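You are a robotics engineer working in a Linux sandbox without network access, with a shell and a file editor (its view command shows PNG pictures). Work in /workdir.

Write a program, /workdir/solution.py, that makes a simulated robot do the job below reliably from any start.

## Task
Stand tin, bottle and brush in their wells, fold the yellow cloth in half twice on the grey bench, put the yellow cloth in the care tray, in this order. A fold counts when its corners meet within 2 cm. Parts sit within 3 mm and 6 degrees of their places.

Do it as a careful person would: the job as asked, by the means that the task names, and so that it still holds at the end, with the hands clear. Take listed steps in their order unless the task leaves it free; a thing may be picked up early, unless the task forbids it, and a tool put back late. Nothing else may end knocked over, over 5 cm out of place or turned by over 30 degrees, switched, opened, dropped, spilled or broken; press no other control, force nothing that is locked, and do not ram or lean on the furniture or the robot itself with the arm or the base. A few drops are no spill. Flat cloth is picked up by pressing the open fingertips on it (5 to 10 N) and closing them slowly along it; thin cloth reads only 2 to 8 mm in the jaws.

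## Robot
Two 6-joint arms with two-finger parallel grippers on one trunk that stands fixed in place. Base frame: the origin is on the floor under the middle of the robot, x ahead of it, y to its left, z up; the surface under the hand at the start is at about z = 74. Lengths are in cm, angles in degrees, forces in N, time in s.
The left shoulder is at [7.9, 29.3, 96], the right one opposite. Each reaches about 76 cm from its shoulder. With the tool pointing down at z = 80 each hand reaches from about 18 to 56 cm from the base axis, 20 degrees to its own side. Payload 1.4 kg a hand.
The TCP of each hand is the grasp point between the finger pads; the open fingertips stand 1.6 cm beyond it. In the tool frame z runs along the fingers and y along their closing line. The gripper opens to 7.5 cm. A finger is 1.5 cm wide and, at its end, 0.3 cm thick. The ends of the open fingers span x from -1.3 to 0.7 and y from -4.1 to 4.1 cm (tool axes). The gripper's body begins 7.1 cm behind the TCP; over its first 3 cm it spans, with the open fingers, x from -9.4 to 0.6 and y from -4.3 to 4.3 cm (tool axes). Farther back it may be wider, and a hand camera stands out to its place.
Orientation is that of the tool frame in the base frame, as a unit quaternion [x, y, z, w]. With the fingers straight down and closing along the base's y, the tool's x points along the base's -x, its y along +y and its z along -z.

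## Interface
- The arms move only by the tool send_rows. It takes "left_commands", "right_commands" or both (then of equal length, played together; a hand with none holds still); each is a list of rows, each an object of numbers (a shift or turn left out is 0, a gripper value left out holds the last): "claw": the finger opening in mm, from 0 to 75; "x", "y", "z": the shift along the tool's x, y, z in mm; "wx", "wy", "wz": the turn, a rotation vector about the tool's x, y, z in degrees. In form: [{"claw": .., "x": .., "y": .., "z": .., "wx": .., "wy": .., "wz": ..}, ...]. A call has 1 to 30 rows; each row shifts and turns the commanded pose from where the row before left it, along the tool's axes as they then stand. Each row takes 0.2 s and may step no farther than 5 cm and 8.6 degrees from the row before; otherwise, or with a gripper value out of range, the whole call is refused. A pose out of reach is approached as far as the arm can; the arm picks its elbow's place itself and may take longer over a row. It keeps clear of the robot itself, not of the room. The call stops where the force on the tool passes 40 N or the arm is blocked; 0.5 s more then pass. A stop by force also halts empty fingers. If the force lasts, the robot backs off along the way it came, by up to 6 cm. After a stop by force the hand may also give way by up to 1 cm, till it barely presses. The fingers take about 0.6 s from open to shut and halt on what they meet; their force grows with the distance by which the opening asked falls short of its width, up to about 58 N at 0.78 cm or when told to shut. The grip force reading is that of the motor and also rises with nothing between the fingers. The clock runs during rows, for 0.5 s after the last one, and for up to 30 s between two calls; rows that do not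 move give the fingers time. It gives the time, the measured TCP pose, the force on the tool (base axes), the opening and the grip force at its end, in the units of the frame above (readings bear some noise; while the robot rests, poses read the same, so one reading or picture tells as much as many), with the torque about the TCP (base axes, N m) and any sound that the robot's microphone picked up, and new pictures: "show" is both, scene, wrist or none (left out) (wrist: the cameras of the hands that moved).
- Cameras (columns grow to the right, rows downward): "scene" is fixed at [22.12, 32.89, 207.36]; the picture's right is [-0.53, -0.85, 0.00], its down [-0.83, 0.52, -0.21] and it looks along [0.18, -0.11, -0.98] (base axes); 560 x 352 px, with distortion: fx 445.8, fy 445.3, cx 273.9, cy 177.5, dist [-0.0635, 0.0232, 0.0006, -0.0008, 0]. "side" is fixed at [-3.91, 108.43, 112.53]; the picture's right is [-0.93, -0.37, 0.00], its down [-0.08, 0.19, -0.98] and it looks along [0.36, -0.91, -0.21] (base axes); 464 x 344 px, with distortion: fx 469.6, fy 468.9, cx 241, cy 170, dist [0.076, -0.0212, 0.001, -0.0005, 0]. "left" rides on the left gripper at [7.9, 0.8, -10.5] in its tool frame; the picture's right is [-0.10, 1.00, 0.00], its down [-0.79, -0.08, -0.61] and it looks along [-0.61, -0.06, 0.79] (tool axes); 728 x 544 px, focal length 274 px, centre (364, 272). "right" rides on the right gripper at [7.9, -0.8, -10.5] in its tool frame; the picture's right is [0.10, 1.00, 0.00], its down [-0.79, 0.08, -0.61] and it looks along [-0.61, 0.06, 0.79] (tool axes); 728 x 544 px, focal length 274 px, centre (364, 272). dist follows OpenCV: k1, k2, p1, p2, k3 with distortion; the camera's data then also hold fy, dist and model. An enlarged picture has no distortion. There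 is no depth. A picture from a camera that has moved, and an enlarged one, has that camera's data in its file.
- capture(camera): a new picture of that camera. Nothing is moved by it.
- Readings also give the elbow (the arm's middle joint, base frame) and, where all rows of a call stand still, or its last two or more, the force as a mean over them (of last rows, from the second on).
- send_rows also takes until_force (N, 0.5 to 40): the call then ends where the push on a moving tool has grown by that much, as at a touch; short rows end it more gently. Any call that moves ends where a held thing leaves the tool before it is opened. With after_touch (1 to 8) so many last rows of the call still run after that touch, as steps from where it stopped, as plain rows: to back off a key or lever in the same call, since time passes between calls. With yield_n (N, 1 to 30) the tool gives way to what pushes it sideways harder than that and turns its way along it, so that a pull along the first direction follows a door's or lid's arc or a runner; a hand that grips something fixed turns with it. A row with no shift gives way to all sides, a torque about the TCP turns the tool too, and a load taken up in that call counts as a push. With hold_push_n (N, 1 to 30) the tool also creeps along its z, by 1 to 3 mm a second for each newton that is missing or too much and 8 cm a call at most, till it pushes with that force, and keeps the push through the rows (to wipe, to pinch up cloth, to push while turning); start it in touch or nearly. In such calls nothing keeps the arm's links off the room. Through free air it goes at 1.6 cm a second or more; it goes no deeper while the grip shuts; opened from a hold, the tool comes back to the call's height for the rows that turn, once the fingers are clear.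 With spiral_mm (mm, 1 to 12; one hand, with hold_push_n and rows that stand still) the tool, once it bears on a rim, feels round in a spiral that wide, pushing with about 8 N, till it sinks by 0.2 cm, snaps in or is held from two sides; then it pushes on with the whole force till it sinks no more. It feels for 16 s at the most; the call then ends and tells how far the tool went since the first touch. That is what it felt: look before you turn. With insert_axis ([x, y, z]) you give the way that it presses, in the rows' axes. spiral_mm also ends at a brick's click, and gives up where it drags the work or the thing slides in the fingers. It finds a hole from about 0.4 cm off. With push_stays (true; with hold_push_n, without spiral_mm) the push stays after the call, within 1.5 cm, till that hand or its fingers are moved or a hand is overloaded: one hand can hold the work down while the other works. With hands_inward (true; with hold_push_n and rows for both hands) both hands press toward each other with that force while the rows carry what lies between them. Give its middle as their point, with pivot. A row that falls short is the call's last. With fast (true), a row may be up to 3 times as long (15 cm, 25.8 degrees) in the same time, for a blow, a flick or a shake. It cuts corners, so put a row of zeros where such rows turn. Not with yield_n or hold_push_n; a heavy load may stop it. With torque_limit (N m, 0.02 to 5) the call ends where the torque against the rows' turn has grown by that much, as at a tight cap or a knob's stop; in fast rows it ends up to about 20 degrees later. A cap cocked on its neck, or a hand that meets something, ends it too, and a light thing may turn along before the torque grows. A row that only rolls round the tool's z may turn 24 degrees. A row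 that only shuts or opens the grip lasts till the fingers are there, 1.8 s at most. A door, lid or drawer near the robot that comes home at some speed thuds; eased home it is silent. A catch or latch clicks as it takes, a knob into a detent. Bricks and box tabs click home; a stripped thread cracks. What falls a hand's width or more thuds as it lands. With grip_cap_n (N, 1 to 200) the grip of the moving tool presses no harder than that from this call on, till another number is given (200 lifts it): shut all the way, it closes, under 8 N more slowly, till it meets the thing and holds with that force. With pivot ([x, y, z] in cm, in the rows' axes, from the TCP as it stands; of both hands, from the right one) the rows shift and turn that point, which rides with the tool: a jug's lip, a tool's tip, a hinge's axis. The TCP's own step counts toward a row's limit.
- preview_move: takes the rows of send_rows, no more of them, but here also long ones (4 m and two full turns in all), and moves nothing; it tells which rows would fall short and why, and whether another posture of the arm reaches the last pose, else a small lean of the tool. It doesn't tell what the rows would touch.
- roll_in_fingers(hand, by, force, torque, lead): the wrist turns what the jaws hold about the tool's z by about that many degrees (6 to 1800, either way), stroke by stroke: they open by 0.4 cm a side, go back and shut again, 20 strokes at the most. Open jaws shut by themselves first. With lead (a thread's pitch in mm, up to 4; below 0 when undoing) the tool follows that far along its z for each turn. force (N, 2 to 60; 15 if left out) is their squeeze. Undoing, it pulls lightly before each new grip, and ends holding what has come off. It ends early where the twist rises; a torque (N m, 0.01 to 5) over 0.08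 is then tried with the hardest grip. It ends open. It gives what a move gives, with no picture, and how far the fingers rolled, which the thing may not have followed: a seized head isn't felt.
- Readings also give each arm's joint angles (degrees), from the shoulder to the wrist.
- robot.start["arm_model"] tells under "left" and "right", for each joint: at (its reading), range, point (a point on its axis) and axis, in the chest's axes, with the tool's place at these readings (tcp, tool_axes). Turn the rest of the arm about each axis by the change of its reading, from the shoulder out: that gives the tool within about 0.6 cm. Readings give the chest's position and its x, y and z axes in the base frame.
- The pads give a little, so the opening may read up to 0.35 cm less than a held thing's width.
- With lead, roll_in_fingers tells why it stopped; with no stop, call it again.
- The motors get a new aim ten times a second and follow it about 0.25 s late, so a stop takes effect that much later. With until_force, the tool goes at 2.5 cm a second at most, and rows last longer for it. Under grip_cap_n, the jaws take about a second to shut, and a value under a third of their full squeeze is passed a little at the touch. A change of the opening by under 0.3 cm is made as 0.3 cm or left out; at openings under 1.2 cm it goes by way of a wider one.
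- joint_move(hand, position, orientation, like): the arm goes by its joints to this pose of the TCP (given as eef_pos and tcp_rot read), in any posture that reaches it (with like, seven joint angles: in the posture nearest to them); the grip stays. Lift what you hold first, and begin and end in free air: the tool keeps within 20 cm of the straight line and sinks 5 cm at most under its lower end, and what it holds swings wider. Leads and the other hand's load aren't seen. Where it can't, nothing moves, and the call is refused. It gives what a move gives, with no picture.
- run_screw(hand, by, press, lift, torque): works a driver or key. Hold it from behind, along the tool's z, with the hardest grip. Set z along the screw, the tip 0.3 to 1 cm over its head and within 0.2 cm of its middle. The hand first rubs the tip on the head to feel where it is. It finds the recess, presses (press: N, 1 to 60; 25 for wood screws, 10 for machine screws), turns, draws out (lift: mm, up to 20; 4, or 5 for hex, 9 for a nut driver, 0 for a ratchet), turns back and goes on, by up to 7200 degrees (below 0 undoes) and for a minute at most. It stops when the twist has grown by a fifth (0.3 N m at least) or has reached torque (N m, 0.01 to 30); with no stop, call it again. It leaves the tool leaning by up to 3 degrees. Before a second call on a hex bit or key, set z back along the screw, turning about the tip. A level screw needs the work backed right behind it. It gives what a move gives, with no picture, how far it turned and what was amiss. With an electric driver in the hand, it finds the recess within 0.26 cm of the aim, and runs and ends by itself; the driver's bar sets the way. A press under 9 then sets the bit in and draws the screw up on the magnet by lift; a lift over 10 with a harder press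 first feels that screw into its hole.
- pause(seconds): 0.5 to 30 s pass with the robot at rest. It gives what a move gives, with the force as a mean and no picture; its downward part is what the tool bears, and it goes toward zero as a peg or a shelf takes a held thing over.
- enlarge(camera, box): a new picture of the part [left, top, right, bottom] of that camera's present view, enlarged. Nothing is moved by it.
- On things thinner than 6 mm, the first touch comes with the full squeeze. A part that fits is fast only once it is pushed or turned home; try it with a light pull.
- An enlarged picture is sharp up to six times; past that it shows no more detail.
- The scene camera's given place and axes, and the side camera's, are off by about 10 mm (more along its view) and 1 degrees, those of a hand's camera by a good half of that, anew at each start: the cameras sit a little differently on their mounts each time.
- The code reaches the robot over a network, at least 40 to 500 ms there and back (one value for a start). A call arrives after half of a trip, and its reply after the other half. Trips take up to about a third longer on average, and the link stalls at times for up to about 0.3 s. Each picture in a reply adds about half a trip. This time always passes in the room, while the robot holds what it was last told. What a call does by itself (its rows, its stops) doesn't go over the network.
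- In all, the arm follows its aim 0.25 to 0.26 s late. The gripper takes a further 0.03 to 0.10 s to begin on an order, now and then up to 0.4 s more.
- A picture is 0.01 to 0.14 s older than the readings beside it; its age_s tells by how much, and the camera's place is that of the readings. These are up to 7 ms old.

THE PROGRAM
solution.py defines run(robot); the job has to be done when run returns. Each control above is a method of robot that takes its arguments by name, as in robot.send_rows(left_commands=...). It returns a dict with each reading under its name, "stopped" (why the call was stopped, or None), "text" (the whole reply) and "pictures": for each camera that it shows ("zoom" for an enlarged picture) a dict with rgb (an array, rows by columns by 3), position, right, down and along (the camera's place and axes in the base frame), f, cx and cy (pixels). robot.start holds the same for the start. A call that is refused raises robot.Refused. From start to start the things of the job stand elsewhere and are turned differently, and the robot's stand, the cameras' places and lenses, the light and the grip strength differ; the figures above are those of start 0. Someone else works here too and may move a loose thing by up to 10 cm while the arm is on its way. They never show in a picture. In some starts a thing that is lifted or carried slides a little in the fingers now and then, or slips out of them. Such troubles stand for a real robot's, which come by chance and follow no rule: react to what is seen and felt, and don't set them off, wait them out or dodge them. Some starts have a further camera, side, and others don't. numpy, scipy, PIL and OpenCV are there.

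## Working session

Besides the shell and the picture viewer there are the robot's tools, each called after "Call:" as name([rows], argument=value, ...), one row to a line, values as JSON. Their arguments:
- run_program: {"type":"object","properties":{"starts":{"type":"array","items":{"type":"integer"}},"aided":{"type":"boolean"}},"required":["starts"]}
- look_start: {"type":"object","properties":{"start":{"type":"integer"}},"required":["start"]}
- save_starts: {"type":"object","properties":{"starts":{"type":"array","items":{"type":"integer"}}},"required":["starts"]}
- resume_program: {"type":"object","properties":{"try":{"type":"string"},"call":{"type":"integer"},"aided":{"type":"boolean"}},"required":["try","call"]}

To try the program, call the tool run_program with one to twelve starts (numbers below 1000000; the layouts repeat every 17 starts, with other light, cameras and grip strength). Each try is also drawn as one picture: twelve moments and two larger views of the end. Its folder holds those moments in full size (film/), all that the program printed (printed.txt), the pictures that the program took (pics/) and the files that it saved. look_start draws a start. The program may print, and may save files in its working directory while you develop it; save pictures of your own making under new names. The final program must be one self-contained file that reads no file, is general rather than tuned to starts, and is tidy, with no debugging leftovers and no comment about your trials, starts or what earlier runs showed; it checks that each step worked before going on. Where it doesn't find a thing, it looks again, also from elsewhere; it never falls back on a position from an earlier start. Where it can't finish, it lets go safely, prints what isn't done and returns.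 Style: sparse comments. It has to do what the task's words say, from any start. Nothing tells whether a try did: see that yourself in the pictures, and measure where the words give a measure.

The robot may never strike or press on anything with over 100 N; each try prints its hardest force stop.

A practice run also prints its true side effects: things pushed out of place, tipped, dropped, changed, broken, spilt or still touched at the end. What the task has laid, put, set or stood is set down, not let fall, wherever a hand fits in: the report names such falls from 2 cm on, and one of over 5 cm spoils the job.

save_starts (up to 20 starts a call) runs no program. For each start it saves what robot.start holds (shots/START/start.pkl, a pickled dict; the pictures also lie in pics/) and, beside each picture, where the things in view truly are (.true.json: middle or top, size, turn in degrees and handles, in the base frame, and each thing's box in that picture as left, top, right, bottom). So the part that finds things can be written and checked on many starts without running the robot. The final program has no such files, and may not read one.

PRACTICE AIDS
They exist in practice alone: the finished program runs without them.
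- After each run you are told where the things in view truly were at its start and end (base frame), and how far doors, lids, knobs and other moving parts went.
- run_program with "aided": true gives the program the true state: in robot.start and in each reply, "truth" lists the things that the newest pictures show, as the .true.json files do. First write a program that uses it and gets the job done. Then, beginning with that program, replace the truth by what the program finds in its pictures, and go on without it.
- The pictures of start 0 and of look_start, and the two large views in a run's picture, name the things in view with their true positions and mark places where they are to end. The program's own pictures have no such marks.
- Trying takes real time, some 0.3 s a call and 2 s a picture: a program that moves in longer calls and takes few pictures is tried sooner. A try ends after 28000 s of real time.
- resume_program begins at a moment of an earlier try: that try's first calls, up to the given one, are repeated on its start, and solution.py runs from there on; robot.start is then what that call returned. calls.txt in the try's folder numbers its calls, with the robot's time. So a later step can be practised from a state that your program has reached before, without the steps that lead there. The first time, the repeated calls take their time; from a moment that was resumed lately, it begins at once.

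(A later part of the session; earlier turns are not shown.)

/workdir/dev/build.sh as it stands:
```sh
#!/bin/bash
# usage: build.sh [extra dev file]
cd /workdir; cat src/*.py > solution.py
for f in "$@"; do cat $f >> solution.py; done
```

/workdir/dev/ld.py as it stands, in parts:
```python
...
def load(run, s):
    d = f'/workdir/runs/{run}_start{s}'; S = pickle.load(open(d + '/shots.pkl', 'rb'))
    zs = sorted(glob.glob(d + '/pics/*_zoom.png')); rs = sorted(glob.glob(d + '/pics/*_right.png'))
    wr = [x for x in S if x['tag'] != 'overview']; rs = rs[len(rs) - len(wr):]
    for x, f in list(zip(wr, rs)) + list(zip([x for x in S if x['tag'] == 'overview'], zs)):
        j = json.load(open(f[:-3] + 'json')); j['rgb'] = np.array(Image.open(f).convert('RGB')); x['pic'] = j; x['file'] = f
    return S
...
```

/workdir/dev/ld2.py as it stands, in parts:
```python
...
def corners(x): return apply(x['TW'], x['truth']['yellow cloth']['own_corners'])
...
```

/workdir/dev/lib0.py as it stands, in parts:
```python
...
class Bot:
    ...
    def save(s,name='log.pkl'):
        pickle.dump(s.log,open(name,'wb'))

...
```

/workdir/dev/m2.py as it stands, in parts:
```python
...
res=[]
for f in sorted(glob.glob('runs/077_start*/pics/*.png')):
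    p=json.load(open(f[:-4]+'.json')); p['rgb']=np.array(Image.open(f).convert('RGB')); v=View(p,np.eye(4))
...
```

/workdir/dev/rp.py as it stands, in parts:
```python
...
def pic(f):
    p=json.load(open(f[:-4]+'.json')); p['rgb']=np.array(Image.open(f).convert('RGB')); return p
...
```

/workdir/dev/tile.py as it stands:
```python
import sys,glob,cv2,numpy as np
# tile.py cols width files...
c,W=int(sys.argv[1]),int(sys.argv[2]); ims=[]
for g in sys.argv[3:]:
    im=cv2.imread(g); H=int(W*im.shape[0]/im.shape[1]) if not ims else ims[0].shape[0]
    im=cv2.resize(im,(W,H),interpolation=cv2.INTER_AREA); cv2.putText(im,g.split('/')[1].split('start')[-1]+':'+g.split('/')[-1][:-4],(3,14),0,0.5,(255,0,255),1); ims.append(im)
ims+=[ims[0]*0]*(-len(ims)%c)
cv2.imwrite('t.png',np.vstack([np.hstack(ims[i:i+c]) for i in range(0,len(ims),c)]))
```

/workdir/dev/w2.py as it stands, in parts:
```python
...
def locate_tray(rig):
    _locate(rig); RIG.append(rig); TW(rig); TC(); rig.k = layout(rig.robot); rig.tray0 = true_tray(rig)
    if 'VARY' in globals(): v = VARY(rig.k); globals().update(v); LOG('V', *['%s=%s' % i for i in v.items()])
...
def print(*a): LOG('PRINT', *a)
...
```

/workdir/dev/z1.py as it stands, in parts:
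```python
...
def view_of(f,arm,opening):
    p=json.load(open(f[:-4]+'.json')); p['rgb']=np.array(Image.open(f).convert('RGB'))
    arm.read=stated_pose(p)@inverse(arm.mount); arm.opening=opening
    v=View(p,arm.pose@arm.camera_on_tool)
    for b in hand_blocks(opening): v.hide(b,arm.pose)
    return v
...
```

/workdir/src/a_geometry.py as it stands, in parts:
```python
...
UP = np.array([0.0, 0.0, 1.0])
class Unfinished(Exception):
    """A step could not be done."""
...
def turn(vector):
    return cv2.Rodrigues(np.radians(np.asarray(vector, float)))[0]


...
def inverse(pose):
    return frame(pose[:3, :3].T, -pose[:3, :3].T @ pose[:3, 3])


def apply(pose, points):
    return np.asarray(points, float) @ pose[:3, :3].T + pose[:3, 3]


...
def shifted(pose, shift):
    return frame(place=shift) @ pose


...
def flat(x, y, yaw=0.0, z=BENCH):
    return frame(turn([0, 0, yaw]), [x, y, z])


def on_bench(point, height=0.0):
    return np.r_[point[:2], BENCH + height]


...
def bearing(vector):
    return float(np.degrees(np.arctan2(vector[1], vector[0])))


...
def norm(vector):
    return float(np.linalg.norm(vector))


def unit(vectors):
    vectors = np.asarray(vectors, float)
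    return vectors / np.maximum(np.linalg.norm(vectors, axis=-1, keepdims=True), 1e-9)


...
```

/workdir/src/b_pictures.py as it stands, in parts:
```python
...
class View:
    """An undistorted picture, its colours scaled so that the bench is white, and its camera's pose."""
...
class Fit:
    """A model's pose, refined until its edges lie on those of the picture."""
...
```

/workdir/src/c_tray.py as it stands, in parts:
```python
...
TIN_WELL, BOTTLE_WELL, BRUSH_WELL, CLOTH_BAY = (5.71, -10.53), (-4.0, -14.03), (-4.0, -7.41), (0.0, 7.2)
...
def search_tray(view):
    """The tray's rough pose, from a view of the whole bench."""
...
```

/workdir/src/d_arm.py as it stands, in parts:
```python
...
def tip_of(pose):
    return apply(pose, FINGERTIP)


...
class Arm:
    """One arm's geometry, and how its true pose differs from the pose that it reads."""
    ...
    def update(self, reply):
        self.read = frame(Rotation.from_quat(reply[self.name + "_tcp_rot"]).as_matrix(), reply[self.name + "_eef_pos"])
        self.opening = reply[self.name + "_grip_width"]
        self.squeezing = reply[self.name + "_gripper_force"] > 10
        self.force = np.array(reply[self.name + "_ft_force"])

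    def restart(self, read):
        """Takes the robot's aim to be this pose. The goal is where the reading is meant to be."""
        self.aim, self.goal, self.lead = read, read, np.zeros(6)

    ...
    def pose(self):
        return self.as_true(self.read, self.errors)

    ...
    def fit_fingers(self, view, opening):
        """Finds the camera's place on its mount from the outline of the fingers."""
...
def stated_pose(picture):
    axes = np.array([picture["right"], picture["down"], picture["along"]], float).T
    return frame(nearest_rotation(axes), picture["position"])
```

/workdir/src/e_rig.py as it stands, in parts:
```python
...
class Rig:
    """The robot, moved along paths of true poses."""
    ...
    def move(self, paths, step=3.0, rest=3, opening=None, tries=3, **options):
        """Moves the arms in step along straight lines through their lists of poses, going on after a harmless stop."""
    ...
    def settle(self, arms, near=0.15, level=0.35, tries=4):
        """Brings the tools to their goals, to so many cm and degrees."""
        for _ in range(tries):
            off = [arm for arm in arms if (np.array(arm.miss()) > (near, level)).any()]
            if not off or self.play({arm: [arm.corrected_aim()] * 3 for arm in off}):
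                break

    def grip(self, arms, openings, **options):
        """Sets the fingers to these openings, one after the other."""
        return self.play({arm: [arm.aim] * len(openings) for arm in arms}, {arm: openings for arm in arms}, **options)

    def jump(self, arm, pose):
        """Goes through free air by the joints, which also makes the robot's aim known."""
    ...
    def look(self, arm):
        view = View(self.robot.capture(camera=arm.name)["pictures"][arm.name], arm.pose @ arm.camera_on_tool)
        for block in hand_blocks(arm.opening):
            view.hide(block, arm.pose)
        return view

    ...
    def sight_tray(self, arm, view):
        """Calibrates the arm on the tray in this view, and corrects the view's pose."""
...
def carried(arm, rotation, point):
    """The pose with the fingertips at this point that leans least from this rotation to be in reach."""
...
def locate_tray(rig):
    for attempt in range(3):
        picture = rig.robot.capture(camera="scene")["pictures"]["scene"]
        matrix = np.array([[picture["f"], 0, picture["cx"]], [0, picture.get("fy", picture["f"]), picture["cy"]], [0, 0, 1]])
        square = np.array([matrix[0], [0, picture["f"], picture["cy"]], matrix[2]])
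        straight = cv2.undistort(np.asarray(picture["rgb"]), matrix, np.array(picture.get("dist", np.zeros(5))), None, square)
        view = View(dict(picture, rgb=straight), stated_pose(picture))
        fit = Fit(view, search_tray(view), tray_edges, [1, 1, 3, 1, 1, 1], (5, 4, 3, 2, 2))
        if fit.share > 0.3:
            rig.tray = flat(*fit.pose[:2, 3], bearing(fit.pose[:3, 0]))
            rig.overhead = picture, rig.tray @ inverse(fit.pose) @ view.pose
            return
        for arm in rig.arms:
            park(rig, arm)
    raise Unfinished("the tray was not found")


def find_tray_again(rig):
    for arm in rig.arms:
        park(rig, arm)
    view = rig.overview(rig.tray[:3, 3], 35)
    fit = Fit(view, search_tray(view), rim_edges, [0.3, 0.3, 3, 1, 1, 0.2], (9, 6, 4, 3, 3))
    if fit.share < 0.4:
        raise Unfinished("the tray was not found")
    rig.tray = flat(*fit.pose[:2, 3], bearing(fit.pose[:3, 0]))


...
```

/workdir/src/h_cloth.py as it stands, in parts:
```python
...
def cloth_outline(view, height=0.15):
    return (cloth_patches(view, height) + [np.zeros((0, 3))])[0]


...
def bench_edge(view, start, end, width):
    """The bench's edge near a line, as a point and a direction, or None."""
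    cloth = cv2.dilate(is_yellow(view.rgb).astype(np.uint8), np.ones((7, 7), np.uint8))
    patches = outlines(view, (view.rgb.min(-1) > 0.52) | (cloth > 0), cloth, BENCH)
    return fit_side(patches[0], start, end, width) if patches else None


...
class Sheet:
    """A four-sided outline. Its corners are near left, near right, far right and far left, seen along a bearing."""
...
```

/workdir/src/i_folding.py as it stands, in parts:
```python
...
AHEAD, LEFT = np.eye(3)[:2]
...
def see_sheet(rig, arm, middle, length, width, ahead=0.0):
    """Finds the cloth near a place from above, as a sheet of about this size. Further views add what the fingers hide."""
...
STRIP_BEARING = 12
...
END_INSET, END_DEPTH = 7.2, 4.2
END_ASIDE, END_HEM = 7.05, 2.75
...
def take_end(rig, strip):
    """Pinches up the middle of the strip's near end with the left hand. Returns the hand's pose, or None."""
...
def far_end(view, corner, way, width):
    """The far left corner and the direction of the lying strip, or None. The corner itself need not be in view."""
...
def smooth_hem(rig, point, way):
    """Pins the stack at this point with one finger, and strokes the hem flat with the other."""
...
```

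View /workdir/t1.png

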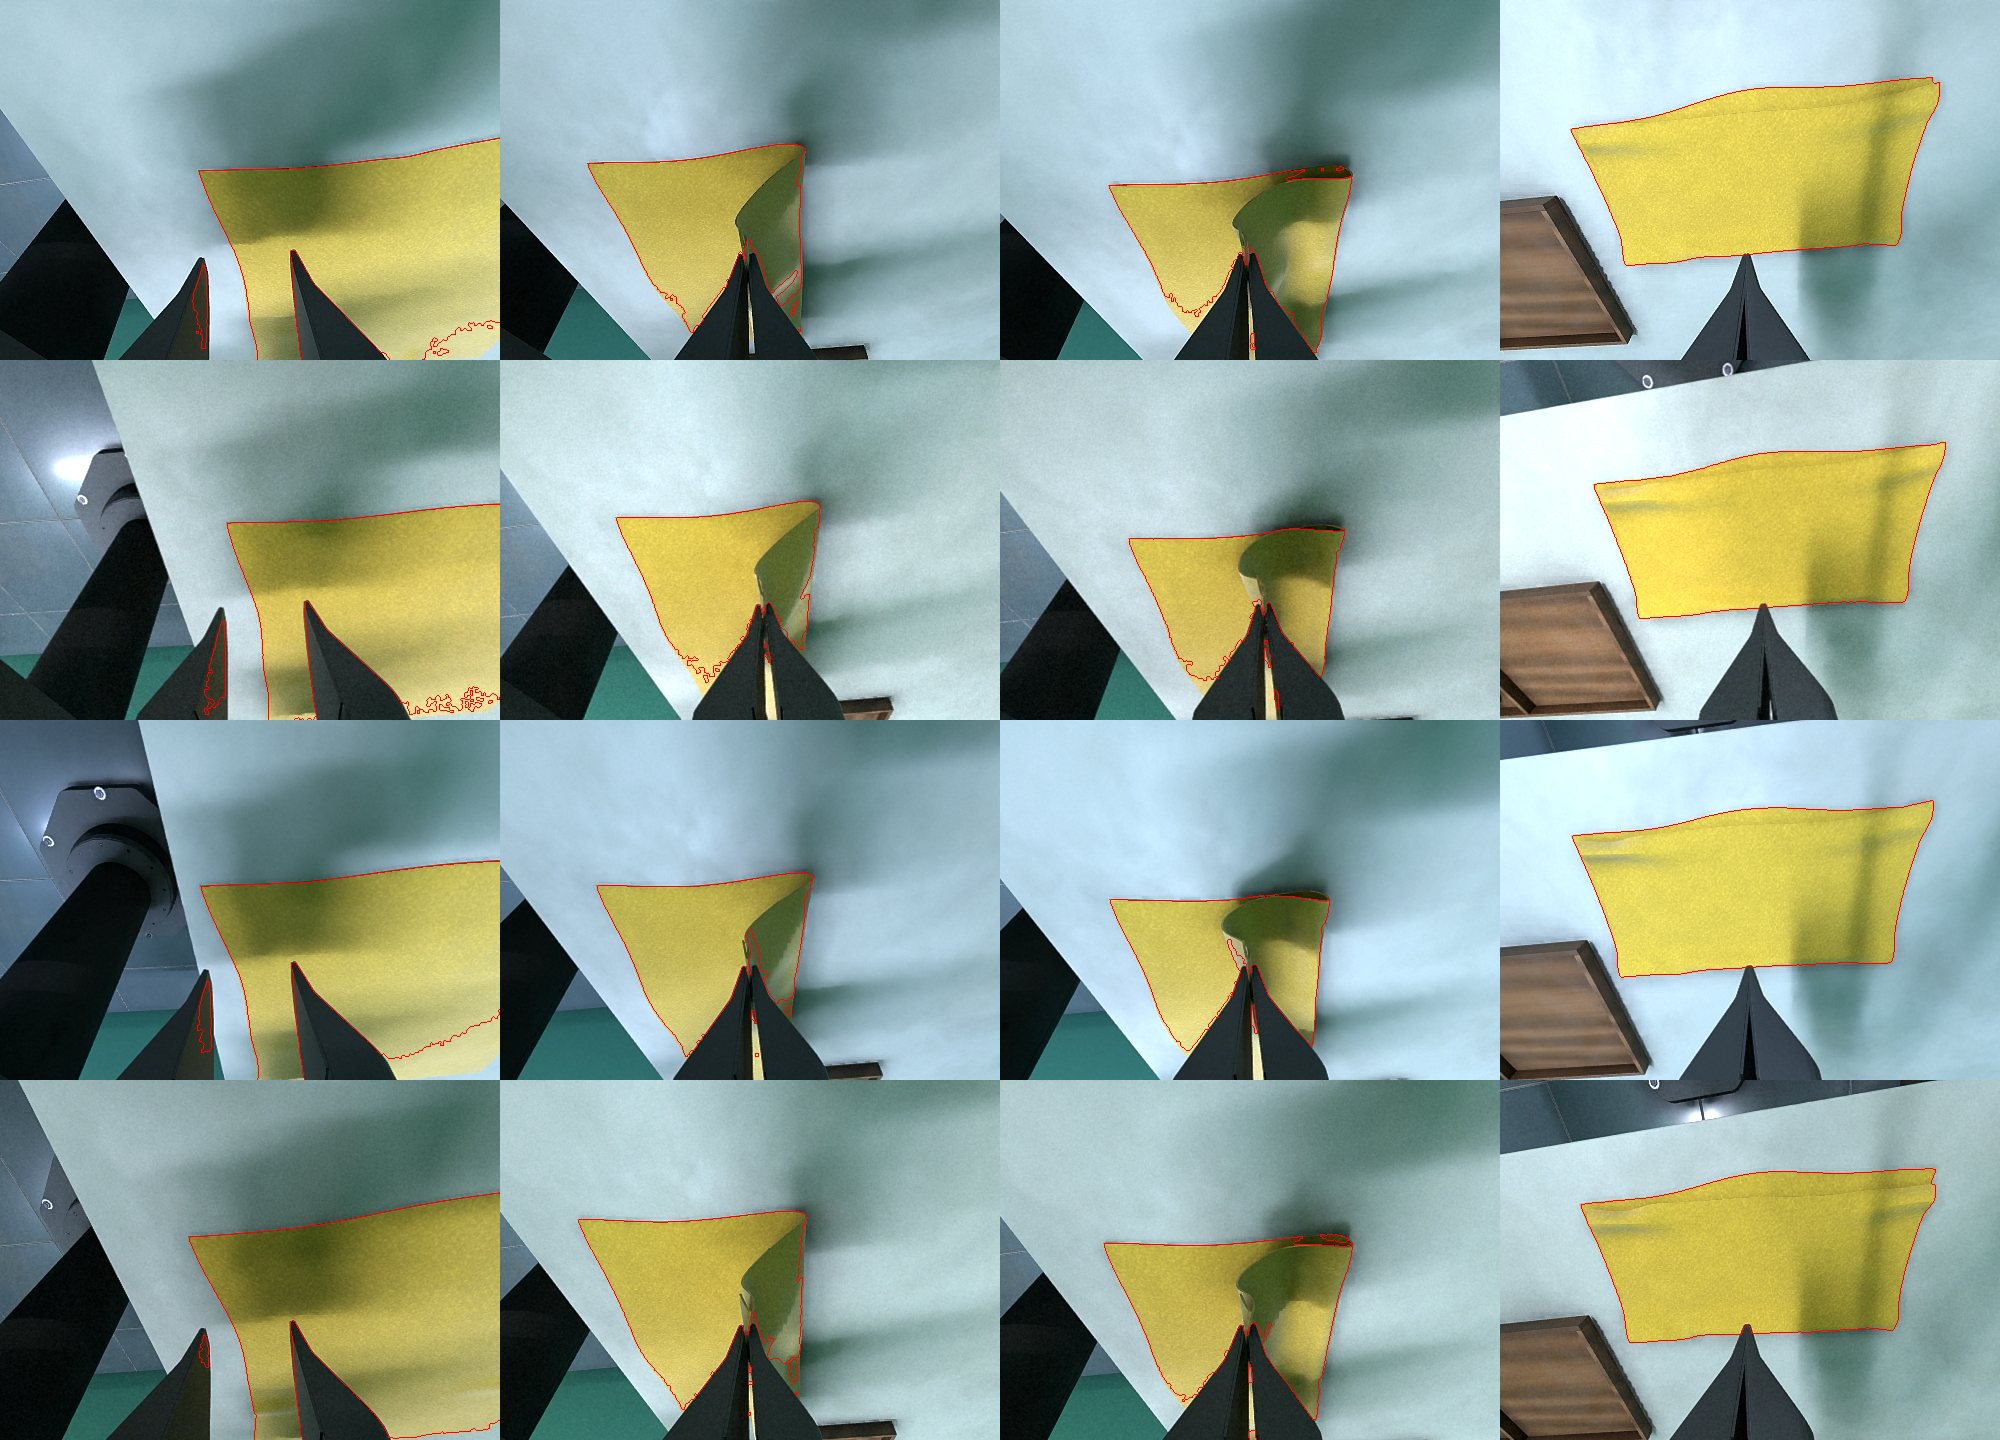

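View /workdir/runs/079_start153/film.png

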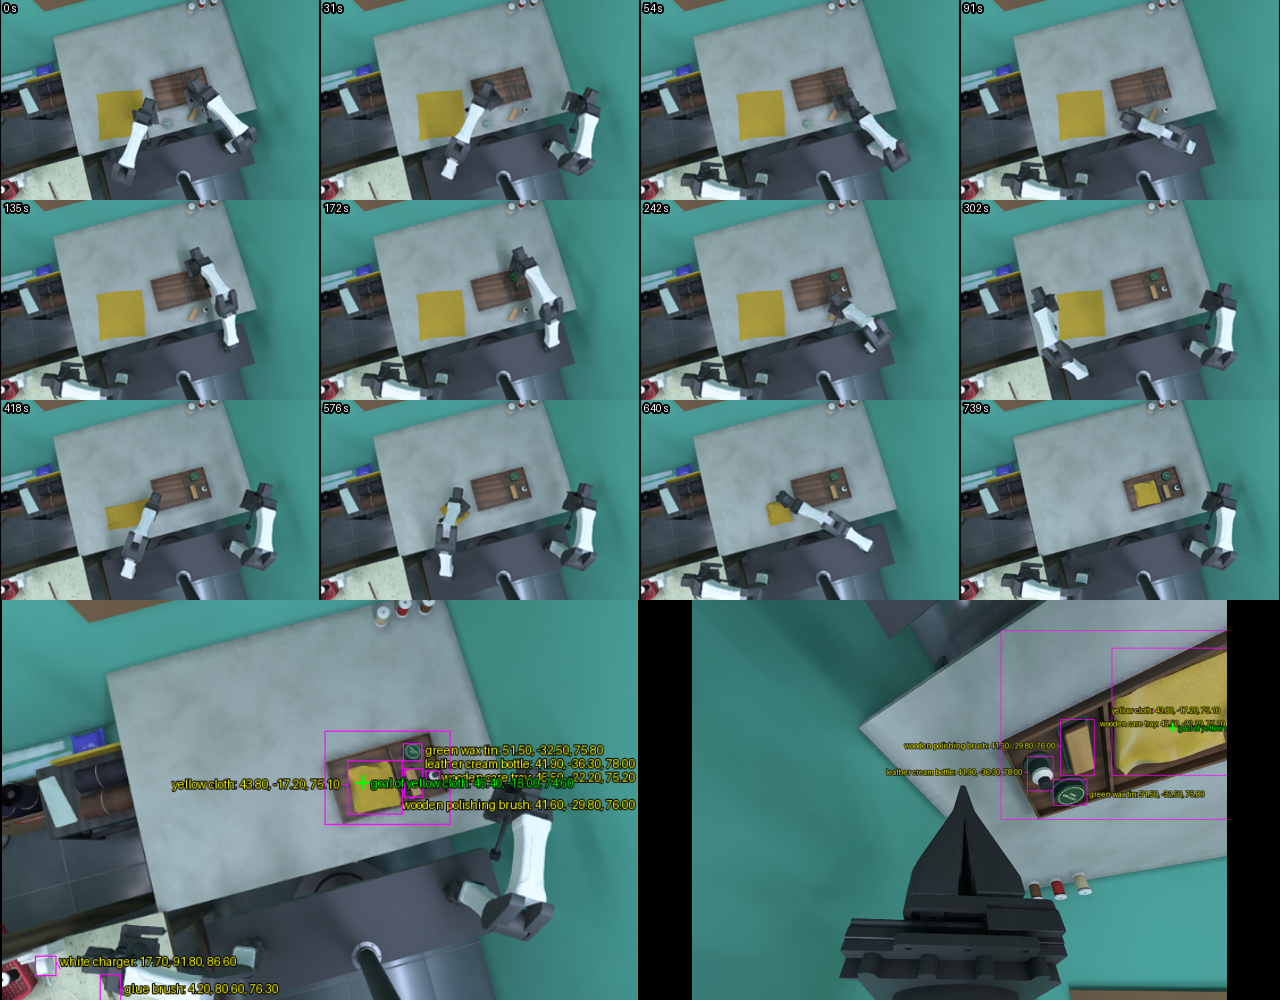

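```bash
cd /workdir && python3 - <<'EOF'
import glob,json
from PIL import Image
fs=sorted(glob.glob('runs/079_start153/pics/*_right.png'))[-4:]
W=Image.new('RGB',(2*728,2*544))
for c,f in enumerate(fs):
    W.paste(Image.open(f).convert('RGB'),(c%2*728,c//2*544)); print(f,json.load(open(f[:-4]+'.json'))['position'])
W.save('t1.png')
EOF
tail -62 runs/079_start153/calls.txt | tr '\n' ';'
```

```text
runs/079_start153/pics/404_right.png [38.46, 0.14, 86.75]
runs/079_start153/pics/432_right.png [31.12, -8.26, 100.49]
runs/079_start153/pics/449_right.png [30.71, -8.62, 101.92]
runs/079_start153/pics/471_right.png [31.39, -8.36, 101.06]
361 621.6 s send_rows;362 623.1 s send_rows;363 624.7 s send_rows;364 626.3 s send_rows;365 627.8 s send_rows;366 629.4 s send_rows;367 631.0 s send_rows;368 632.6 s send_rows;369 634.5 s send_rows;370 636.5 s send_rows;371 638.0 s send_rows;372 639.8 s send_rows;373 642.1 s send_rows;374 643.4 s send_rows;375 650.5 s send_rows;376 651.6 s send_rows;377 653.2 s send_rows;378 659.9 s send_rows;379 663.4 s send_rows;380 664.9 s joint_move;381 666.3 s send_rows;382 668.2 s send_rows;383 668.7 s capture;384 671.8 s send_rows;385 673.6 s send_rows;386 675.2 s send_rows;387 676.8 s send_rows;388 678.5 s send_rows;389 680.5 s send_rows;390 682.1 s send_rows;391 683.7 s send_rows;392 685.2 s send_rows;393 686.7 s send_rows;394 688.2 s send_rows;395 690.2 s send_rows;396 691.9 s send_rows;397 694.4 s send_rows;398 697.0 s send_rows;399 697.4 s capture;400 699.5 s joint_move;401 700.8 s send_rows;402 703.2 s send_rows;403 705.0 s send_rows;404 706.6 s send_rows;405 708.1 s send_rows;406 709.6 s send_rows;407 711.6 s send_rows;408 713.1 s send_rows;409 714.6 s send_rows;410 716.1 s send_rows;411 717.7 s send_rows;412 719.6 s send_rows;413 721.5 s send_rows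;414 723.4 s send_rows;415 725.5 s send_rows;416 727.4 s send_rows;417 729.1 s send_rows;418 731.6 s send_rows;419 734.1 s send_rows;420 734.6 s capture;421 737.1 s joint_move;422 738.4 s send_rows;
```

View /workdir/t1.png

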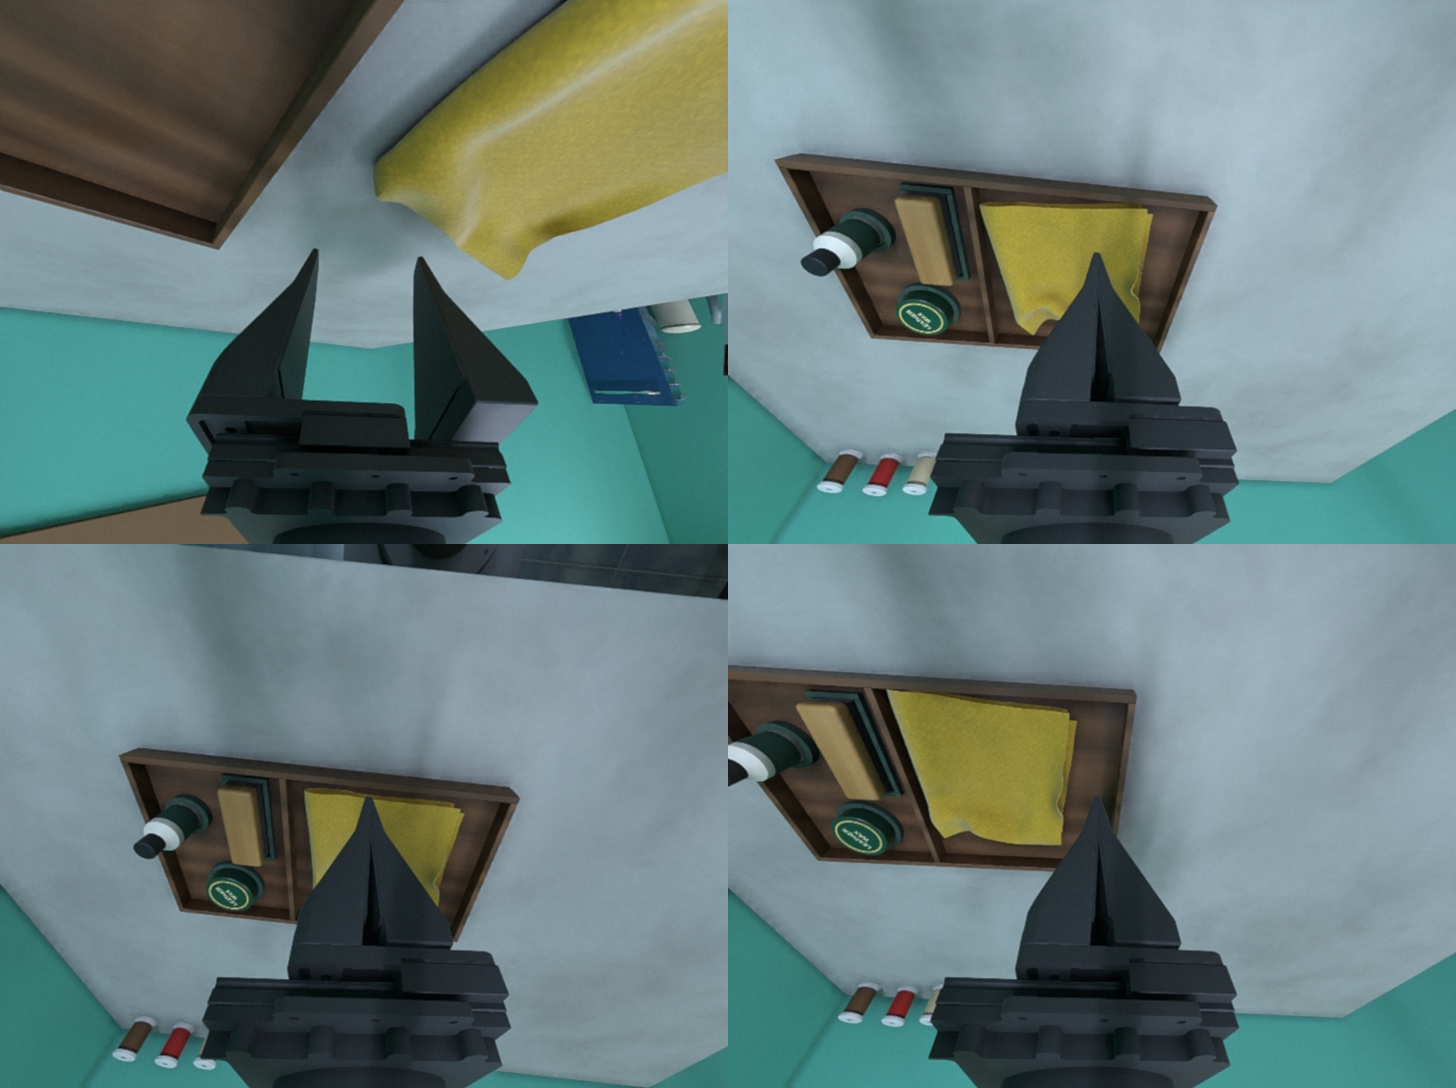

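```bash
cd /workdir && cat > dev/op.py <<'EOF'
import re,sys,numpy as np,itertools
sys.path.insert(0,'dev')
import cd2
D={}
cd2.show=lambda d:D.update(d)
exec(open('dev/cd2.py').read().split("if __name__=='__main__': ")[1],{'show':cd2.show})
exec(open('dev/d79.py').read().split("import show")[1],{'show':cd2.show})
S=[]
for k,(m,c) in D.items():
    if k in (133,145): continue
    c=np.array(c); a=np.arctan2(*((c[0]+c[3])[:2]/2-m)[::-1])-np.radians(45); M=np.array([[np.cos(a),np.sin(a),0],[-np.sin(a),np.cos(a),0],[0,0,1]])
    r=(c-c[3])@M.T
    if k==137: r[:,2]=[0.1,0.8,0.9,0]
    S.append((k,r))
for b in (0,1):
    A=np.array([r for k,r in S if (k>143)==b]); print('mean',A.mean(0).round(2).tolist(),'sd',A.std(0).round(2).tolist())
A=np.array([r for k,r in S]); A0=A.copy()
for b in (0,1):
    m=np.array([(k>143)==b for k,r in S]); A[m]-=A[m].mean(0)
mu=np.array([r for k,r in S if k>143]).mean(0)
X=A.reshape(len(A),-1); C=np.cov(X.T); Z=np.random.default_rng(0).multivariate_normal(np.zeros(12),C,6000).reshape(-1,4,3)
def rate(mu):
    P=Z+mu; d=np.max([np.linalg.norm(P[:,i]-P[:,j],axis=1) for i,j in itertools.combinations(range(4),2)],0); return (d<2).mean()
print(rate(mu))
for dR,dL,dS in itertools.product((0,-0.2,-0.4),(0,0.3),(0,0.3)):
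    best=[]
    for a,l in itertools.product(np.arange(-.6,.7,.1),np.arange(-.6,.9,.1)):
        m=mu.copy(); m[1,1]+=dR; m[0,1]+=dL; m[0,0]+=dS; m[1,0]-=dS; m[1:3,:2]+=[a,l]; best.append((rate(m),round(a,1),round(l,1)))
    print(dR,dL,dS,max(best))
EOF
python3 dev/op.py; ls runs/079_start153/film; cat dev/after2.py | head -40
```

```text
mean [[0.26, -0.38, 0.11], [0.38, -0.5, 0.9], [-0.37, -0.42, 0.93], [0.0, 0.0, 0.0]] sd [[0.2, 0.46, 0.05], [0.71, 0.62, 0.3], [0.6, 0.8, 0.07], [0.0, 0.0, 0.0]]
mean [[0.22, -0.3, 0.14], [0.47, -0.57, 0.81], [-0.39, -0.35, 0.91], [0.0, 0.0, 0.0]] sd [[0.17, 0.44, 0.06], [0.61, 0.49, 0.21], [0.73, 0.55, 0.08], [0.0, 0.0, 0.0]]
0.8361666666666666
0 0 0 (np.float64(0.8545), np.float64(0.1), np.float64(0.3))
0 0 0.3 (np.float64(0.8565), np.float64(0.4), np.float64(0.3))
0 0.3 0 (np.float64(0.8631666666666666), np.float64(0.1), np.float64(0.4))
0 0.3 0.3 (np.float64(0.8708333333333333), np.float64(0.4), np.float64(0.4))
-0.2 0 0 (np.float64(0.8383333333333334), np.float64(0.1), np.float64(0.4))
-0.2 0 0.3 (np.float64(0.8428333333333333), np.float64(0.4), np.float64(0.4))
-0.2 0.3 0 (np.float64(0.8495), np.float64(0.1), np.float64(0.5))
-0.2 0.3 0.3 (np.float64(0.8601666666666666), np.float64(0.4), np.float64(0.4))
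-0.4 0 0 (np.float64(0.8153333333333334), np.float64(0.1), np.float64(0.5))
-0.4 0 0.3 (np.float64(0.823), np.float64(0.4), np.float64(0.4))
-0.4 0.3 0 (np.float64(0.8288333333333333), np.float64(0.1), np.float64(0.6))
-0.4 0.3 0.3 (np.float64(0.8425), np.float64(0.4), np.float64(0.6))
00_0s.png
01_31s.png
02_54s.png
03_91s.png
04_135s.png
05_172s.png
06_242s.png
07_302s.png
08_418s.png
09_576s.png
10_640s.png
11_739s.png
import sys,glob,re,subprocess
# after2.py run starts tag:offset,... cols width : zoom pictures by their order in the log
run,starts,spec,cols,w=sys.argv[1:6]; fs=[]
for s in starts.split(','):
    d=f'runs/{run}_start{s}'; z=sorted(glob.glob(d+'/pics/*_zoom.png')); n=0; at={}
    for l in open(d+'/dbg.txt'):
        if ' enlarge ' in l: n+=1
        elif not l.startswith(' '): at.setdefault(l.split(' ')[0],[]).append(n-1)
    for t in spec.split(','):
        t,k,o=(t.split(':')+['0','0'])[:3]
        try: fs.append(z[at[t][int(k)]+int(o)])
        except Exception: fs.append(z[0])
subprocess.run(['python3','dev/tile.py',cols,w]+fs)
```

```bash
cd /workdir && cat >> dev/op.py <<'EOF'
for dR,dL in ((0,0),(-0.4,0),(-0.4,0.25)):
    out=[]
    for u in np.arange(-.6,.4,.15):
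        m=mu.copy(); m[1,1]+=dR; m[0,1]+=dL; m[1:3,:2]+=np.array([u,-u])/2**.5; out.append('%.2f:%.3f'%(u,rate(m)))
    print(dR,dL,*out)
EOF
sed -i 's/^for dR,dL,dS in itertools.product((0,-0.2,-0.4),(0,0.3),(0,0.3))/for dR,dL,dS in []/' dev/op.py; python3 dev/op.py | tail -3
python3 - <<'EOF'
p='src/e_rig.py'; s=open(p).read()
s=s.replace('''def find_tray_again(rig):
    for arm''','''def find_tray_again(rig):
    """Finds the tray from above with the hands parked, and returns that view."""
    for arm''')
s=s.replace('''        raise Unfinished("the tray was not found")
    rig.tray = flat(*fit.pose[:2, 3], bearing(fit.pose[:3, 0]))
''','''        raise Unfinished("the tray was not found")
    rig.tray = flat(*fit.pose[:2, 3], bearing(fit.pose[:3, 0]))
    return view
''')
open(p,'w').write(s)
EOF
grep -n "find_tray_again\|tray_in(" src/*.py
cat > dev/rw.py <<'EOF'
import sys; sys.path.insert(0,'dev')
from rp import *
tiles=[]
for d in sorted(glob.glob('runs/%s_start*'%sys.argv[1])):
    p=pic(sorted(glob.glob(d+'/pics/*_scene.png'))[1]); f=sorted(glob.glob(d+'/film/*.png'))[-1]
    p['rgb']=np.array(Image.open(f).convert('RGB'))
    M=np.array([[p["f"],0,p["cx"]],[0,p.get("fy",p["f"]),p["cy"]],[0,0,1]]); S=np.array([M[0],[0,p["f"],p["cy"]],M[2]])
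    v=View(dict(p,rgb=cv2.undistort(p['rgb'],M,np.array(p['dist']),None,S)),stated_pose(p))
    fit=Fit(v,search_tray(v),rim_edges,[0.3,0.3,3,1,1,0.2],(5,4,3,2,2)); bay=flat(*fit.pose[:2,3],bearing(fit.pose[:3,0]))@flat(*CLOTH_BAY,0,0)
    o=cloth_outline(v,1.2); r=apply(inverse(bay),o)[:,:2]; st=Sheet(o,bearing(bay[:3,0]))
    print(d[-3:],p['rgb'].shape,'%.2f'%fit.share,fit.pose[:2,3],round(bearing(bay[:3,0])),len(o),r.min(0),r.max(0),st.whole,'%.1f %.1f'%(st.length,st.width),apply(inverse(bay),st.middle)[:2],round(bearing(st.far)-bearing(bay[:3,0])),flush=True)
EOF
(python3 dev/rw.py 078 > /tmp/a77.txt 2>&1 & python3 dev/rw.py 079 > /tmp/a78.txt 2>&1; wait); cat /tmp/a77.txt /tmp/a78.txt
```

```text
0 0 -0.60:0.756 -0.45:0.794 -0.30:0.819 -0.15:0.836 0.00:0.836 0.15:0.823 0.30:0.783
-0.4 0 -0.60:0.731 -0.45:0.764 -0.30:0.781 -0.15:0.782 0.00:0.758 0.15:0.713 0.30:0.654
-0.4 0.25 -0.60:0.747 -0.45:0.774 -0.30:0.780 -0.15:0.773 0.00:0.747 0.15:0.698 0.30:0.634
src/e_rig.py:154:def find_tray_again(rig):
src/e_rig.py:166:def tray_in(rig, view, model=tray_edges):
src/e_rig.py:209:        find_tray_again(rig)
src/g_handling.py:73:    return tray_in(rig, hide_others(rig, view, part))
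src/g_handling.py:398:        find_tray_again(rig)
src/i_folding.py:477:    find_tray_again(rig)
src/i_folding.py:499:    tray = tray_in(rig, view, rim_edges)
132 (400, 640, 3) 0.39 [ 14.8 -43.3] 90 114 [  9.4 -22.2] [27.1 -4.9] True 15.7 16.3 [ 17.8 -13.7] -5
133 (400, 640, 3) 0.33 [ 59.4 -24.5] -90 163 [-27.   -9.8] [-7.4  7.4] True 15.5 17.5 [-17.2  -0.8] 7
134 (400, 640, 3) 0.11 [51.8 -7. ] 77 94 [ 10.5 -17.5] [26.7  0.3] True 15.5 15.3 [18.4 -9.1] -2
135 (400, 640, 3) 0.39 [ 58.5 -22.1] 88 124 [  9.2 -20.9] [25.5 -3.9] True 16.1 15.7 [ 17.3 -12.3] 0
136 (400, 640, 3) 0.40 [ 32.6 -47.7] 89 96 [  7.9 -19.1] [24.2 -2.3] False 16.0 15.4 [ 15.8 -10.7] 3
137 (400, 640, 3) 0.03 [ 39.  -39.3] 99 169 [  9.4 -19.2] [26.9 -1.9] True 16.6 15.8 [ 17.9 -10.5] 2
138 (400, 640, 3) 0.35 [ 52.5 -10. ] 89 117 [  8.6 -21.6] [25.4 -3.7] True 15.9 16.0 [ 16.8 -12.4] 0
139 (400, 640, 3) 0.29 [ 73.7 -42.3] 90 147 [  8.7 -19.9] [26.1 -2.2] True 17.1 15.6 [ 17.4 -11. ] 6
140 (400, 640, 3) 0.23 [ 64.5 -11.1] 88 91 [  9.8 -16.9] [27.6  0.9] True 15.8 15.7 [18.3 -8. ] -8
141 (400, 640, 3) 0.21 [ 68.5 -31.8] 89 165 [  9.1 -18.6] [28.5  0.9] True 15.6 16.7 [18.4 -9.1] -13
142 (400, 640, 3) 0.01 [ 68.6 -22.3] -78 148 [-27.3 -12.8] [-10.1   4.5] True 15.0 15.7 [-18.1  -4.3] -7
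143 (400, 640, 3) 0.20 [ 72. -30.] 90 160 [  7.8 -15.8] [24.5  0.4] True 15.4 15.4 [16.3 -7.6] 3
144 (400, 640, 3) 0.22 [ 39.  -32.1] 90 183 [  8.  -18.6] [25.3 -0.9] True 16.5 15.7 [16.7 -9.6] 5
145 (400, 640, 3) 0.39 [ 28.3 -49.1] 89 119 [  9.4 -20.5] [24.5 -3.5] False 16.0 14.7 [ 16.6 -12. ] 1
146 (400, 640, 3) 0.41 [ 32.4 -45.9] 90 163 [  8.7 -21.4] [27.6 -3.9] True 16.4 16.7 [ 18.3 -12.7] 8
147 (400, 640, 3) 0.22 [ 72.5 -41.9] 90 161 [  8.  -17.6] [25.9 -0.3] True 16.4 15.8 [16.8 -9. ] 5
148 (400, 640, 3) 0.36 [ 51.7 -19.5] -91 146 [-26.1 -10.4] [-9.2  5.9] True 15.3 15.8 [-17.3  -2. ] -1
149 (400, 640, 3) 0.14 [ 25.  -14.3] 98 122 [  5.6 -23.4] [13.1 -6.8] False 16.5 6.6 [  9. -15.] -1
150 (400, 640, 3) 0.40 [ 58.8 -14.2] -91 140 [-26.2 -10.4] [-9.5  6.5] True 15.5 15.8 [-18.   -1.6] 1
151 (400, 640, 3) 0.22 [ 71.5 -37.1] 89 150 [  7.8 -17.5] [24.6 -0.6] True 15.8 15.6 [16.  -8.9] 1
152 (400, 640, 3) 0.22 [ 75.  -51.4] 89 86 [ 11.8 -20.5] [24.5 -3.5] False 16.2 11.8 [ 17.9 -11.9] 2
153 (400, 640, 3) 0.39 [ 27.1 -48.2] 92 126 [  7.9 -20.2] [24.8 -2.4] False 16.4 16.1 [ 15.8 -11.3] -5
154 (400, 640, 3) 0.39 [ 58.6 -13.7] 89 122 [  8.8 -21.1] [25.8 -5.1] True 15.1 15.6 [ 17.5 -13.3] 2
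155 (400, 640, 3) 0.06 [ 69.3 -33. ] 55 133 [ -0.8 -11.7] [21.2  9.2] True 16.2 15.7 [10.6 -1.4] 36
```

```bash
cd /workdir && cat > dev/rx.py <<'EOF'
import sys; sys.path.insert(0,'dev')
from rp import *
START=pickle.load(open(sorted(glob.glob('shots/*/start.pkl'))[0],'rb'))
def both(d):
    fn='/tmp/cal2_%s.pkl'%d.split('/')[-1]
    if os.path.exists(fn):
        out=[]
        for v in pickle.load(open(fn,'rb')):
            a=Arm.__new__(Arm); a.__dict__.update(v); out.append(a)
        return out
    sc=sorted(glob.glob(d+'/pics/*_scene.png'))
    class Rb:
        start=START
        def capture(s,camera): return {'pictures':{'scene':pic(sc[-1])}}
    rig=Rig(Rb()); locate_tray(rig)
    for arm in rig.arms:
        br=None
        for f in sorted(glob.glob(d+'/pics/*_%s.png'%arm.name))[1:9]:
            v=view_of(f,arm,7.49); rig.sight_tray(arm,v); br=v.rgb if br is None else np.maximum(br,v.rgb)
            if len(arm.sightings)==6: break
        v.rgb,v.hidden=br,np.zeros_like(v.hidden); arm.fit_fingers(v,7.49)
    pickle.dump([a.__dict__ for a in rig.arms],open(fn,'wb'))
    return rig.arms
if __name__=='__main__':
  np.set_printoptions(precision=2)
  for n in map(int,sys.argv[1:]):
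    d=glob.glob('runs/07[789]_start%d'%n)[0]; L,R=both(d)
    fz=sorted(glob.glob(d+'/pics/*_left.png'))[-9:-6]; out=[]
    C={}
    for k,f in enumerate(fz):
        g=f[:-12]+'%03d_right.png'%(int(f[-12:-9])+1)
        for arm,h in ((L,f),(R,g)):
            v=view_of(h,arm,4.4 if k==0 else 0.3); o=cloth_outline(v); t=tip_of(arm.pose)
            way=unit(arm.side*LEFT-AHEAD); o=o[np.linalg.norm(o-on_bench(t),axis=1)<19]; c=o[(o@way).argmax()]; C[k,arm.name]=c,t
    print(n,'span %.2f %.2f %.2f'%tuple(norm(C[k,'left'][0]-C[k,'right'][0]) for k in range(3)),'dL',(C[2,'left'][0]-C[1,'left'][0])[:2],'dR',(C[2,'right'][0]-C[1,'right'][0])[:2],
      'R tip-c',C[0,'right'][1]-C[0,'right'][0],C[2,'right'][1]-C[2,'right'][0],'R',R.errors[[3,4,5,11]],R.errors[15:],flush=True)
EOF
(python3 dev/rx.py 145 133 127 126 125 151 122 123 > /tmp/a77.txt 2>&1 & python3 dev/rx.py 144 146 147 148 149 150 152 154 > /tmp/a78.txt 2>&1; wait); cat /tmp/a77.txt /tmp/a78.txt
```

```text
145 span 29.98 29.58 29.80 dL [0.02 0.08] dR [-0.02 -0.14] R tip-c [1.67 1.94 4.75] [8.89 2.53 6.41] R [-0.76 -1.8   2.33  0.1 ] [-0.06 -0.32 -0.09]
133 span 30.07 29.69 29.89 dL [0.13 0.22] dR [-0.07  0.02] R tip-c [1.3  2.02 4.81] [8.37 2.27 5.77] R [ 2.62  0.05 -0.37 -0.32] [0.51 0.3  0.13]
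127 span 29.87 29.61 29.68 dL [-0.08  0.09] dR [-0.08  0.02] R tip-c [1.18 2.32 4.81] [8.02 2.16 6.33] R [-1.88 -1.82 -2.76  0.13] [-0.04 -0.1  -1.51]
126 span 29.01 29.23 29.60 dL [0.02 0.34] dR [ 0.01 -0.03] R tip-c [1.69 1.74 4.92] [8.34 2.32 6.02] R [ 3.29  2.91  1.11 -0.32] [ 0.06 -0.2  -0.05]
125 span 29.26 29.79 29.82 dL [0.08 0.04] dR [-0.02  0.02] R tip-c [1.72 2.08 5.02] [8.42 2.17 6.59] R [-2.01  0.01  3.04  0.06] [-0.37  0.13  0.61]
151 span 30.11 29.82 29.88 dL [0.08 0.04] dR [-0.08 -0.02] R tip-c [1.88 2.36 4.73] [9.33 2.67 7.48] R [-2.15  0.63  0.24 -0.02] [-0.29 -0.27  0.1 ]
122 span 29.30 29.38 29.42 dL [-0.    0.14] dR [-0.05  0.1 ] R tip-c [1.39 1.93 4.71] [8.72 1.93 6.78] R [-4.54  0.57 -1.86  0.05] [-0.29 -0.06 -0.74]
123 span 29.61 29.78 29.78 dL [-0.01 -0.02] dR [ 0.09 -0.02] R tip-c [1.34 2.06 4.99] [8.2  2.42 6.16] R [-0.49 -2.42 -0.16  0.03] [0.4  0.66 0.28]
144 span 29.36 29.65 29.56 dL [-0.14 -0.08] dR [0.04 0.  ] R tip-c [1.22 2.15 4.86] [8.99 2.08 6.77] R [-2.06 -1.65 -2.52  0.04] [ 0.25 -0.09  0.04]
146 span 30.32 29.77 30.04 dL [-0.04  0.11] dR [-0.09 -0.16] R tip-c [1.41 1.98 4.92] [8.91 2.27 6.23] R [ 5.12  1.28  3.34 -0.67] [ 0.02 -0.12  0.72]
147 span 30.14 29.77 30.00 dL [0.14 0.17] dR [-0.05 -0.05] R tip-c [1.61 2.62 4.97] [9.07 2.86 7.35] R [-4.03 -1.58  2.56  0.06] [-0.18 -0.4  -0.68]
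148 span 29.82 29.85 30.01 dL [0.05 0.17] dR [-0.    0.01] R tip-c [1.41 2.07 4.76] [8.66 2.32 6.27] R [-1.45 -0.51  0.82 -0.03] [-0.24 -0.15  0.25]
149 span 29.73 29.47 29.42 dL [0.19 0.13] dR [0.   0.18] R tip-c [ 1.87 -0.88  4.73] [8.85 2.02 6.3 ] R [-1.69 -1.26 -3.14 -0.08] [-0.59  0.44  0.08]
150 span 30.30 29.87 30.13 dL [0.16 0.26] dR [0.04 0.  ] R tip-c [1.37 2.37 4.92] [8.73 1.75 6.24] R [ 2.71 -0.06 -0.2  -0.3 ] [-0.13 -0.16  0.73]
152 span 29.71 29.73 29.80 dL [-0.06 -0.03] dR [-0.06 -0.09] R tip-c [1.93 2.2  4.84] [8.94 2.58 7.  ] R [-2.59  0.77 -3.14 -0.01] [-0.16  0.   -0.1 ]
154 span 29.98 29.81 29.85 dL [0.1  0.09] dR [0.07 0.06] R tip-c [1.49 2.38 5.17] [8.84 2.09 6.18] R [-2.37  0.39  6.52  0.08] [ 0.21  0.56 -0.36]
```

```bash
cd /workdir && cat > dev/mk.py <<'EOF'
import sys; sys.path.insert(0,'dev')
from rx import *
S={}
for n in (145,133,127,126,154,149):
    d=glob.glob('runs/07[789]_start%d'%n)[0]; L,R=both(d); fs=sorted(glob.glob(d+'/pics/*_left.png'))
    f=fs[-5]; allp=sorted(x for x in glob.glob(d+'/pics/*.png') if not x.split('/')[-1].startswith('000'))
    caps=[int(l.split()[0]) for l in open(d+'/calls.txt') if l.split()[-1] in('capture','enlarge')]
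    call=caps[allp.index(f)]
    sh=Sheet(cloth_outline(view_of(f,L,0.0),0.4),12); pos=L.read[:3,3].copy()
    ff=[x for x in fs[7:] if int(x[-12:-9])>100]
    e=bench_edge(view_of(ff[1],L,0),np.array([28,12,74.]),np.array([28,32,74.]),8); x=26 if e is None else max(e[0][0],26)
    for a in (L,R): a.sightings=[]
    S[n]=dict(arms=[L.__dict__,R.__dict__],pos=pos,middle=sh.middle,x=x+3); print(n,d,call,len(caps),len(allp),pos,x)
open('dev/inj.py','w').write('\nimport pickle,base64\nSTATES=pickle.loads(base64.b64decode(%r))\n'%base64.b64encode(pickle.dumps(S)))
EOF
python3 dev/mk.py
cat > dev/exp.py <<'EOF'

def fold_over(rig, pose, strip, nearest):
    arm, way = rig.left, strip.far
    corner = strip.corners[3] - (max(tip_of(pose)[0] - nearest, 0) / way[0] + 1.0) * way
    def follow(path, twist=0, **options):
        along = turn([0, 0, -2 * strip.skew]) @ way
        across = np.cross(UP, along)
        rotation = turn([0, 0, bearing(along) - bearing(strip.far) + twist]) @ pose[:3, :3]
        rig.move({arm: [carried(arm, turn(roll * across) @ rotation, corner - END_ASIDE * across - short * along + height * UP)
                        for short, height, roll in path]}, **options)
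    print('open',arm.opening); rig.look(arm)
    follow([(strip.width - END_DEPTH - 1.2, 6, 0)], TW[0], step=1.2, rest=0); rig.look(arm)
    follow([(17, 7.5, RO[0])], TW[1], step=1.2, rest=0); rig.look(arm)
    for stop, twist in (((12, 7.5, RO[1]), TW[2]), ((END_HEM + 3.5, 5.5, RO[2]), TW[3])):
        follow([stop], twist, step=1.0)
        corner, way = far_end(rig.look(arm), corner, way, strip.width / 2 + 1.3) or (corner, way)
    follow([(END_HEM + 1.2, 3.0, 20), (END_HEM, 2.0, 20)], step=1.0)
    rig.settle([arm], 0.15, 1.0, 2)
    rig.grip([arm], [1.3, 1.8, 1.8])
    follow([(END_HEM - 1.3, 2.0, 0)], step=1.0, opening=3.5, rest=4)
    follow([(0, 1.1, 0), (-2, 1.1, 0), (-2.5, 6, 0)], step=0.7)
    return corner, way

def run(robot):
    n = min(STATES, key=lambda k: norm(STATES[k]['pos'] - robot.start['left_eef_pos'])); s = STATES[n]
    rig = Rig.__new__(Rig); rig.robot = robot
    rig.arms = rig.left, rig.right = Arm.__new__(Arm), Arm.__new__(Arm)
    for a, v in zip(rig.arms, s['arms']):
        a.__dict__.update(v); a.update(robot.start); a.restart(a.read)
    strip = Sheet(cloth_outline(rig.look(rig.left), 0.4), STRIP_BEARING)
    rig.jump(rig.left, shifted(rig.left.pose, 0.5 * UP))
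    pose = take_end(rig, strip)
    corner, way = fold_over(rig, pose, strip, max(s['x'] - 10.5, 21))
    right = np.cross(way, UP)
    smooth_hem(rig, corner + 2.5 * right - 4.0 * way, way)
    see_sheet(rig, rig.left, corner + 7.5 * (right - way), 15, 15, bearing(way))
    print(n, 'skew %.1f way %.0f' % (strip.skew, bearing(way)))
EOF
echo 'TW,RO=(5,15,15,6),(0,8,16)' > dev/par.py; dev/build.sh dev/inj.py dev/exp.py dev/par.py
```

```text
145 runs/079_start145 272 63 63 [43.9  6.6 88.8] 26
133 runs/078_start133 240 61 61 [45.7 15.5 89.4] 27.05397968199116
127 runs/077_start127 249 62 62 [49.8 16.4 88.6] 32.802987873699436
126 runs/077_start126 310 69 69 [48.9 20.7 89.3] 33.627809938347625
154 runs/079_start154 223 56 56 [49.9 13.7 89. ] 33.42087311292076
149 runs/079_start149 250 59 59 [41.8 16.  89.1] 26
```

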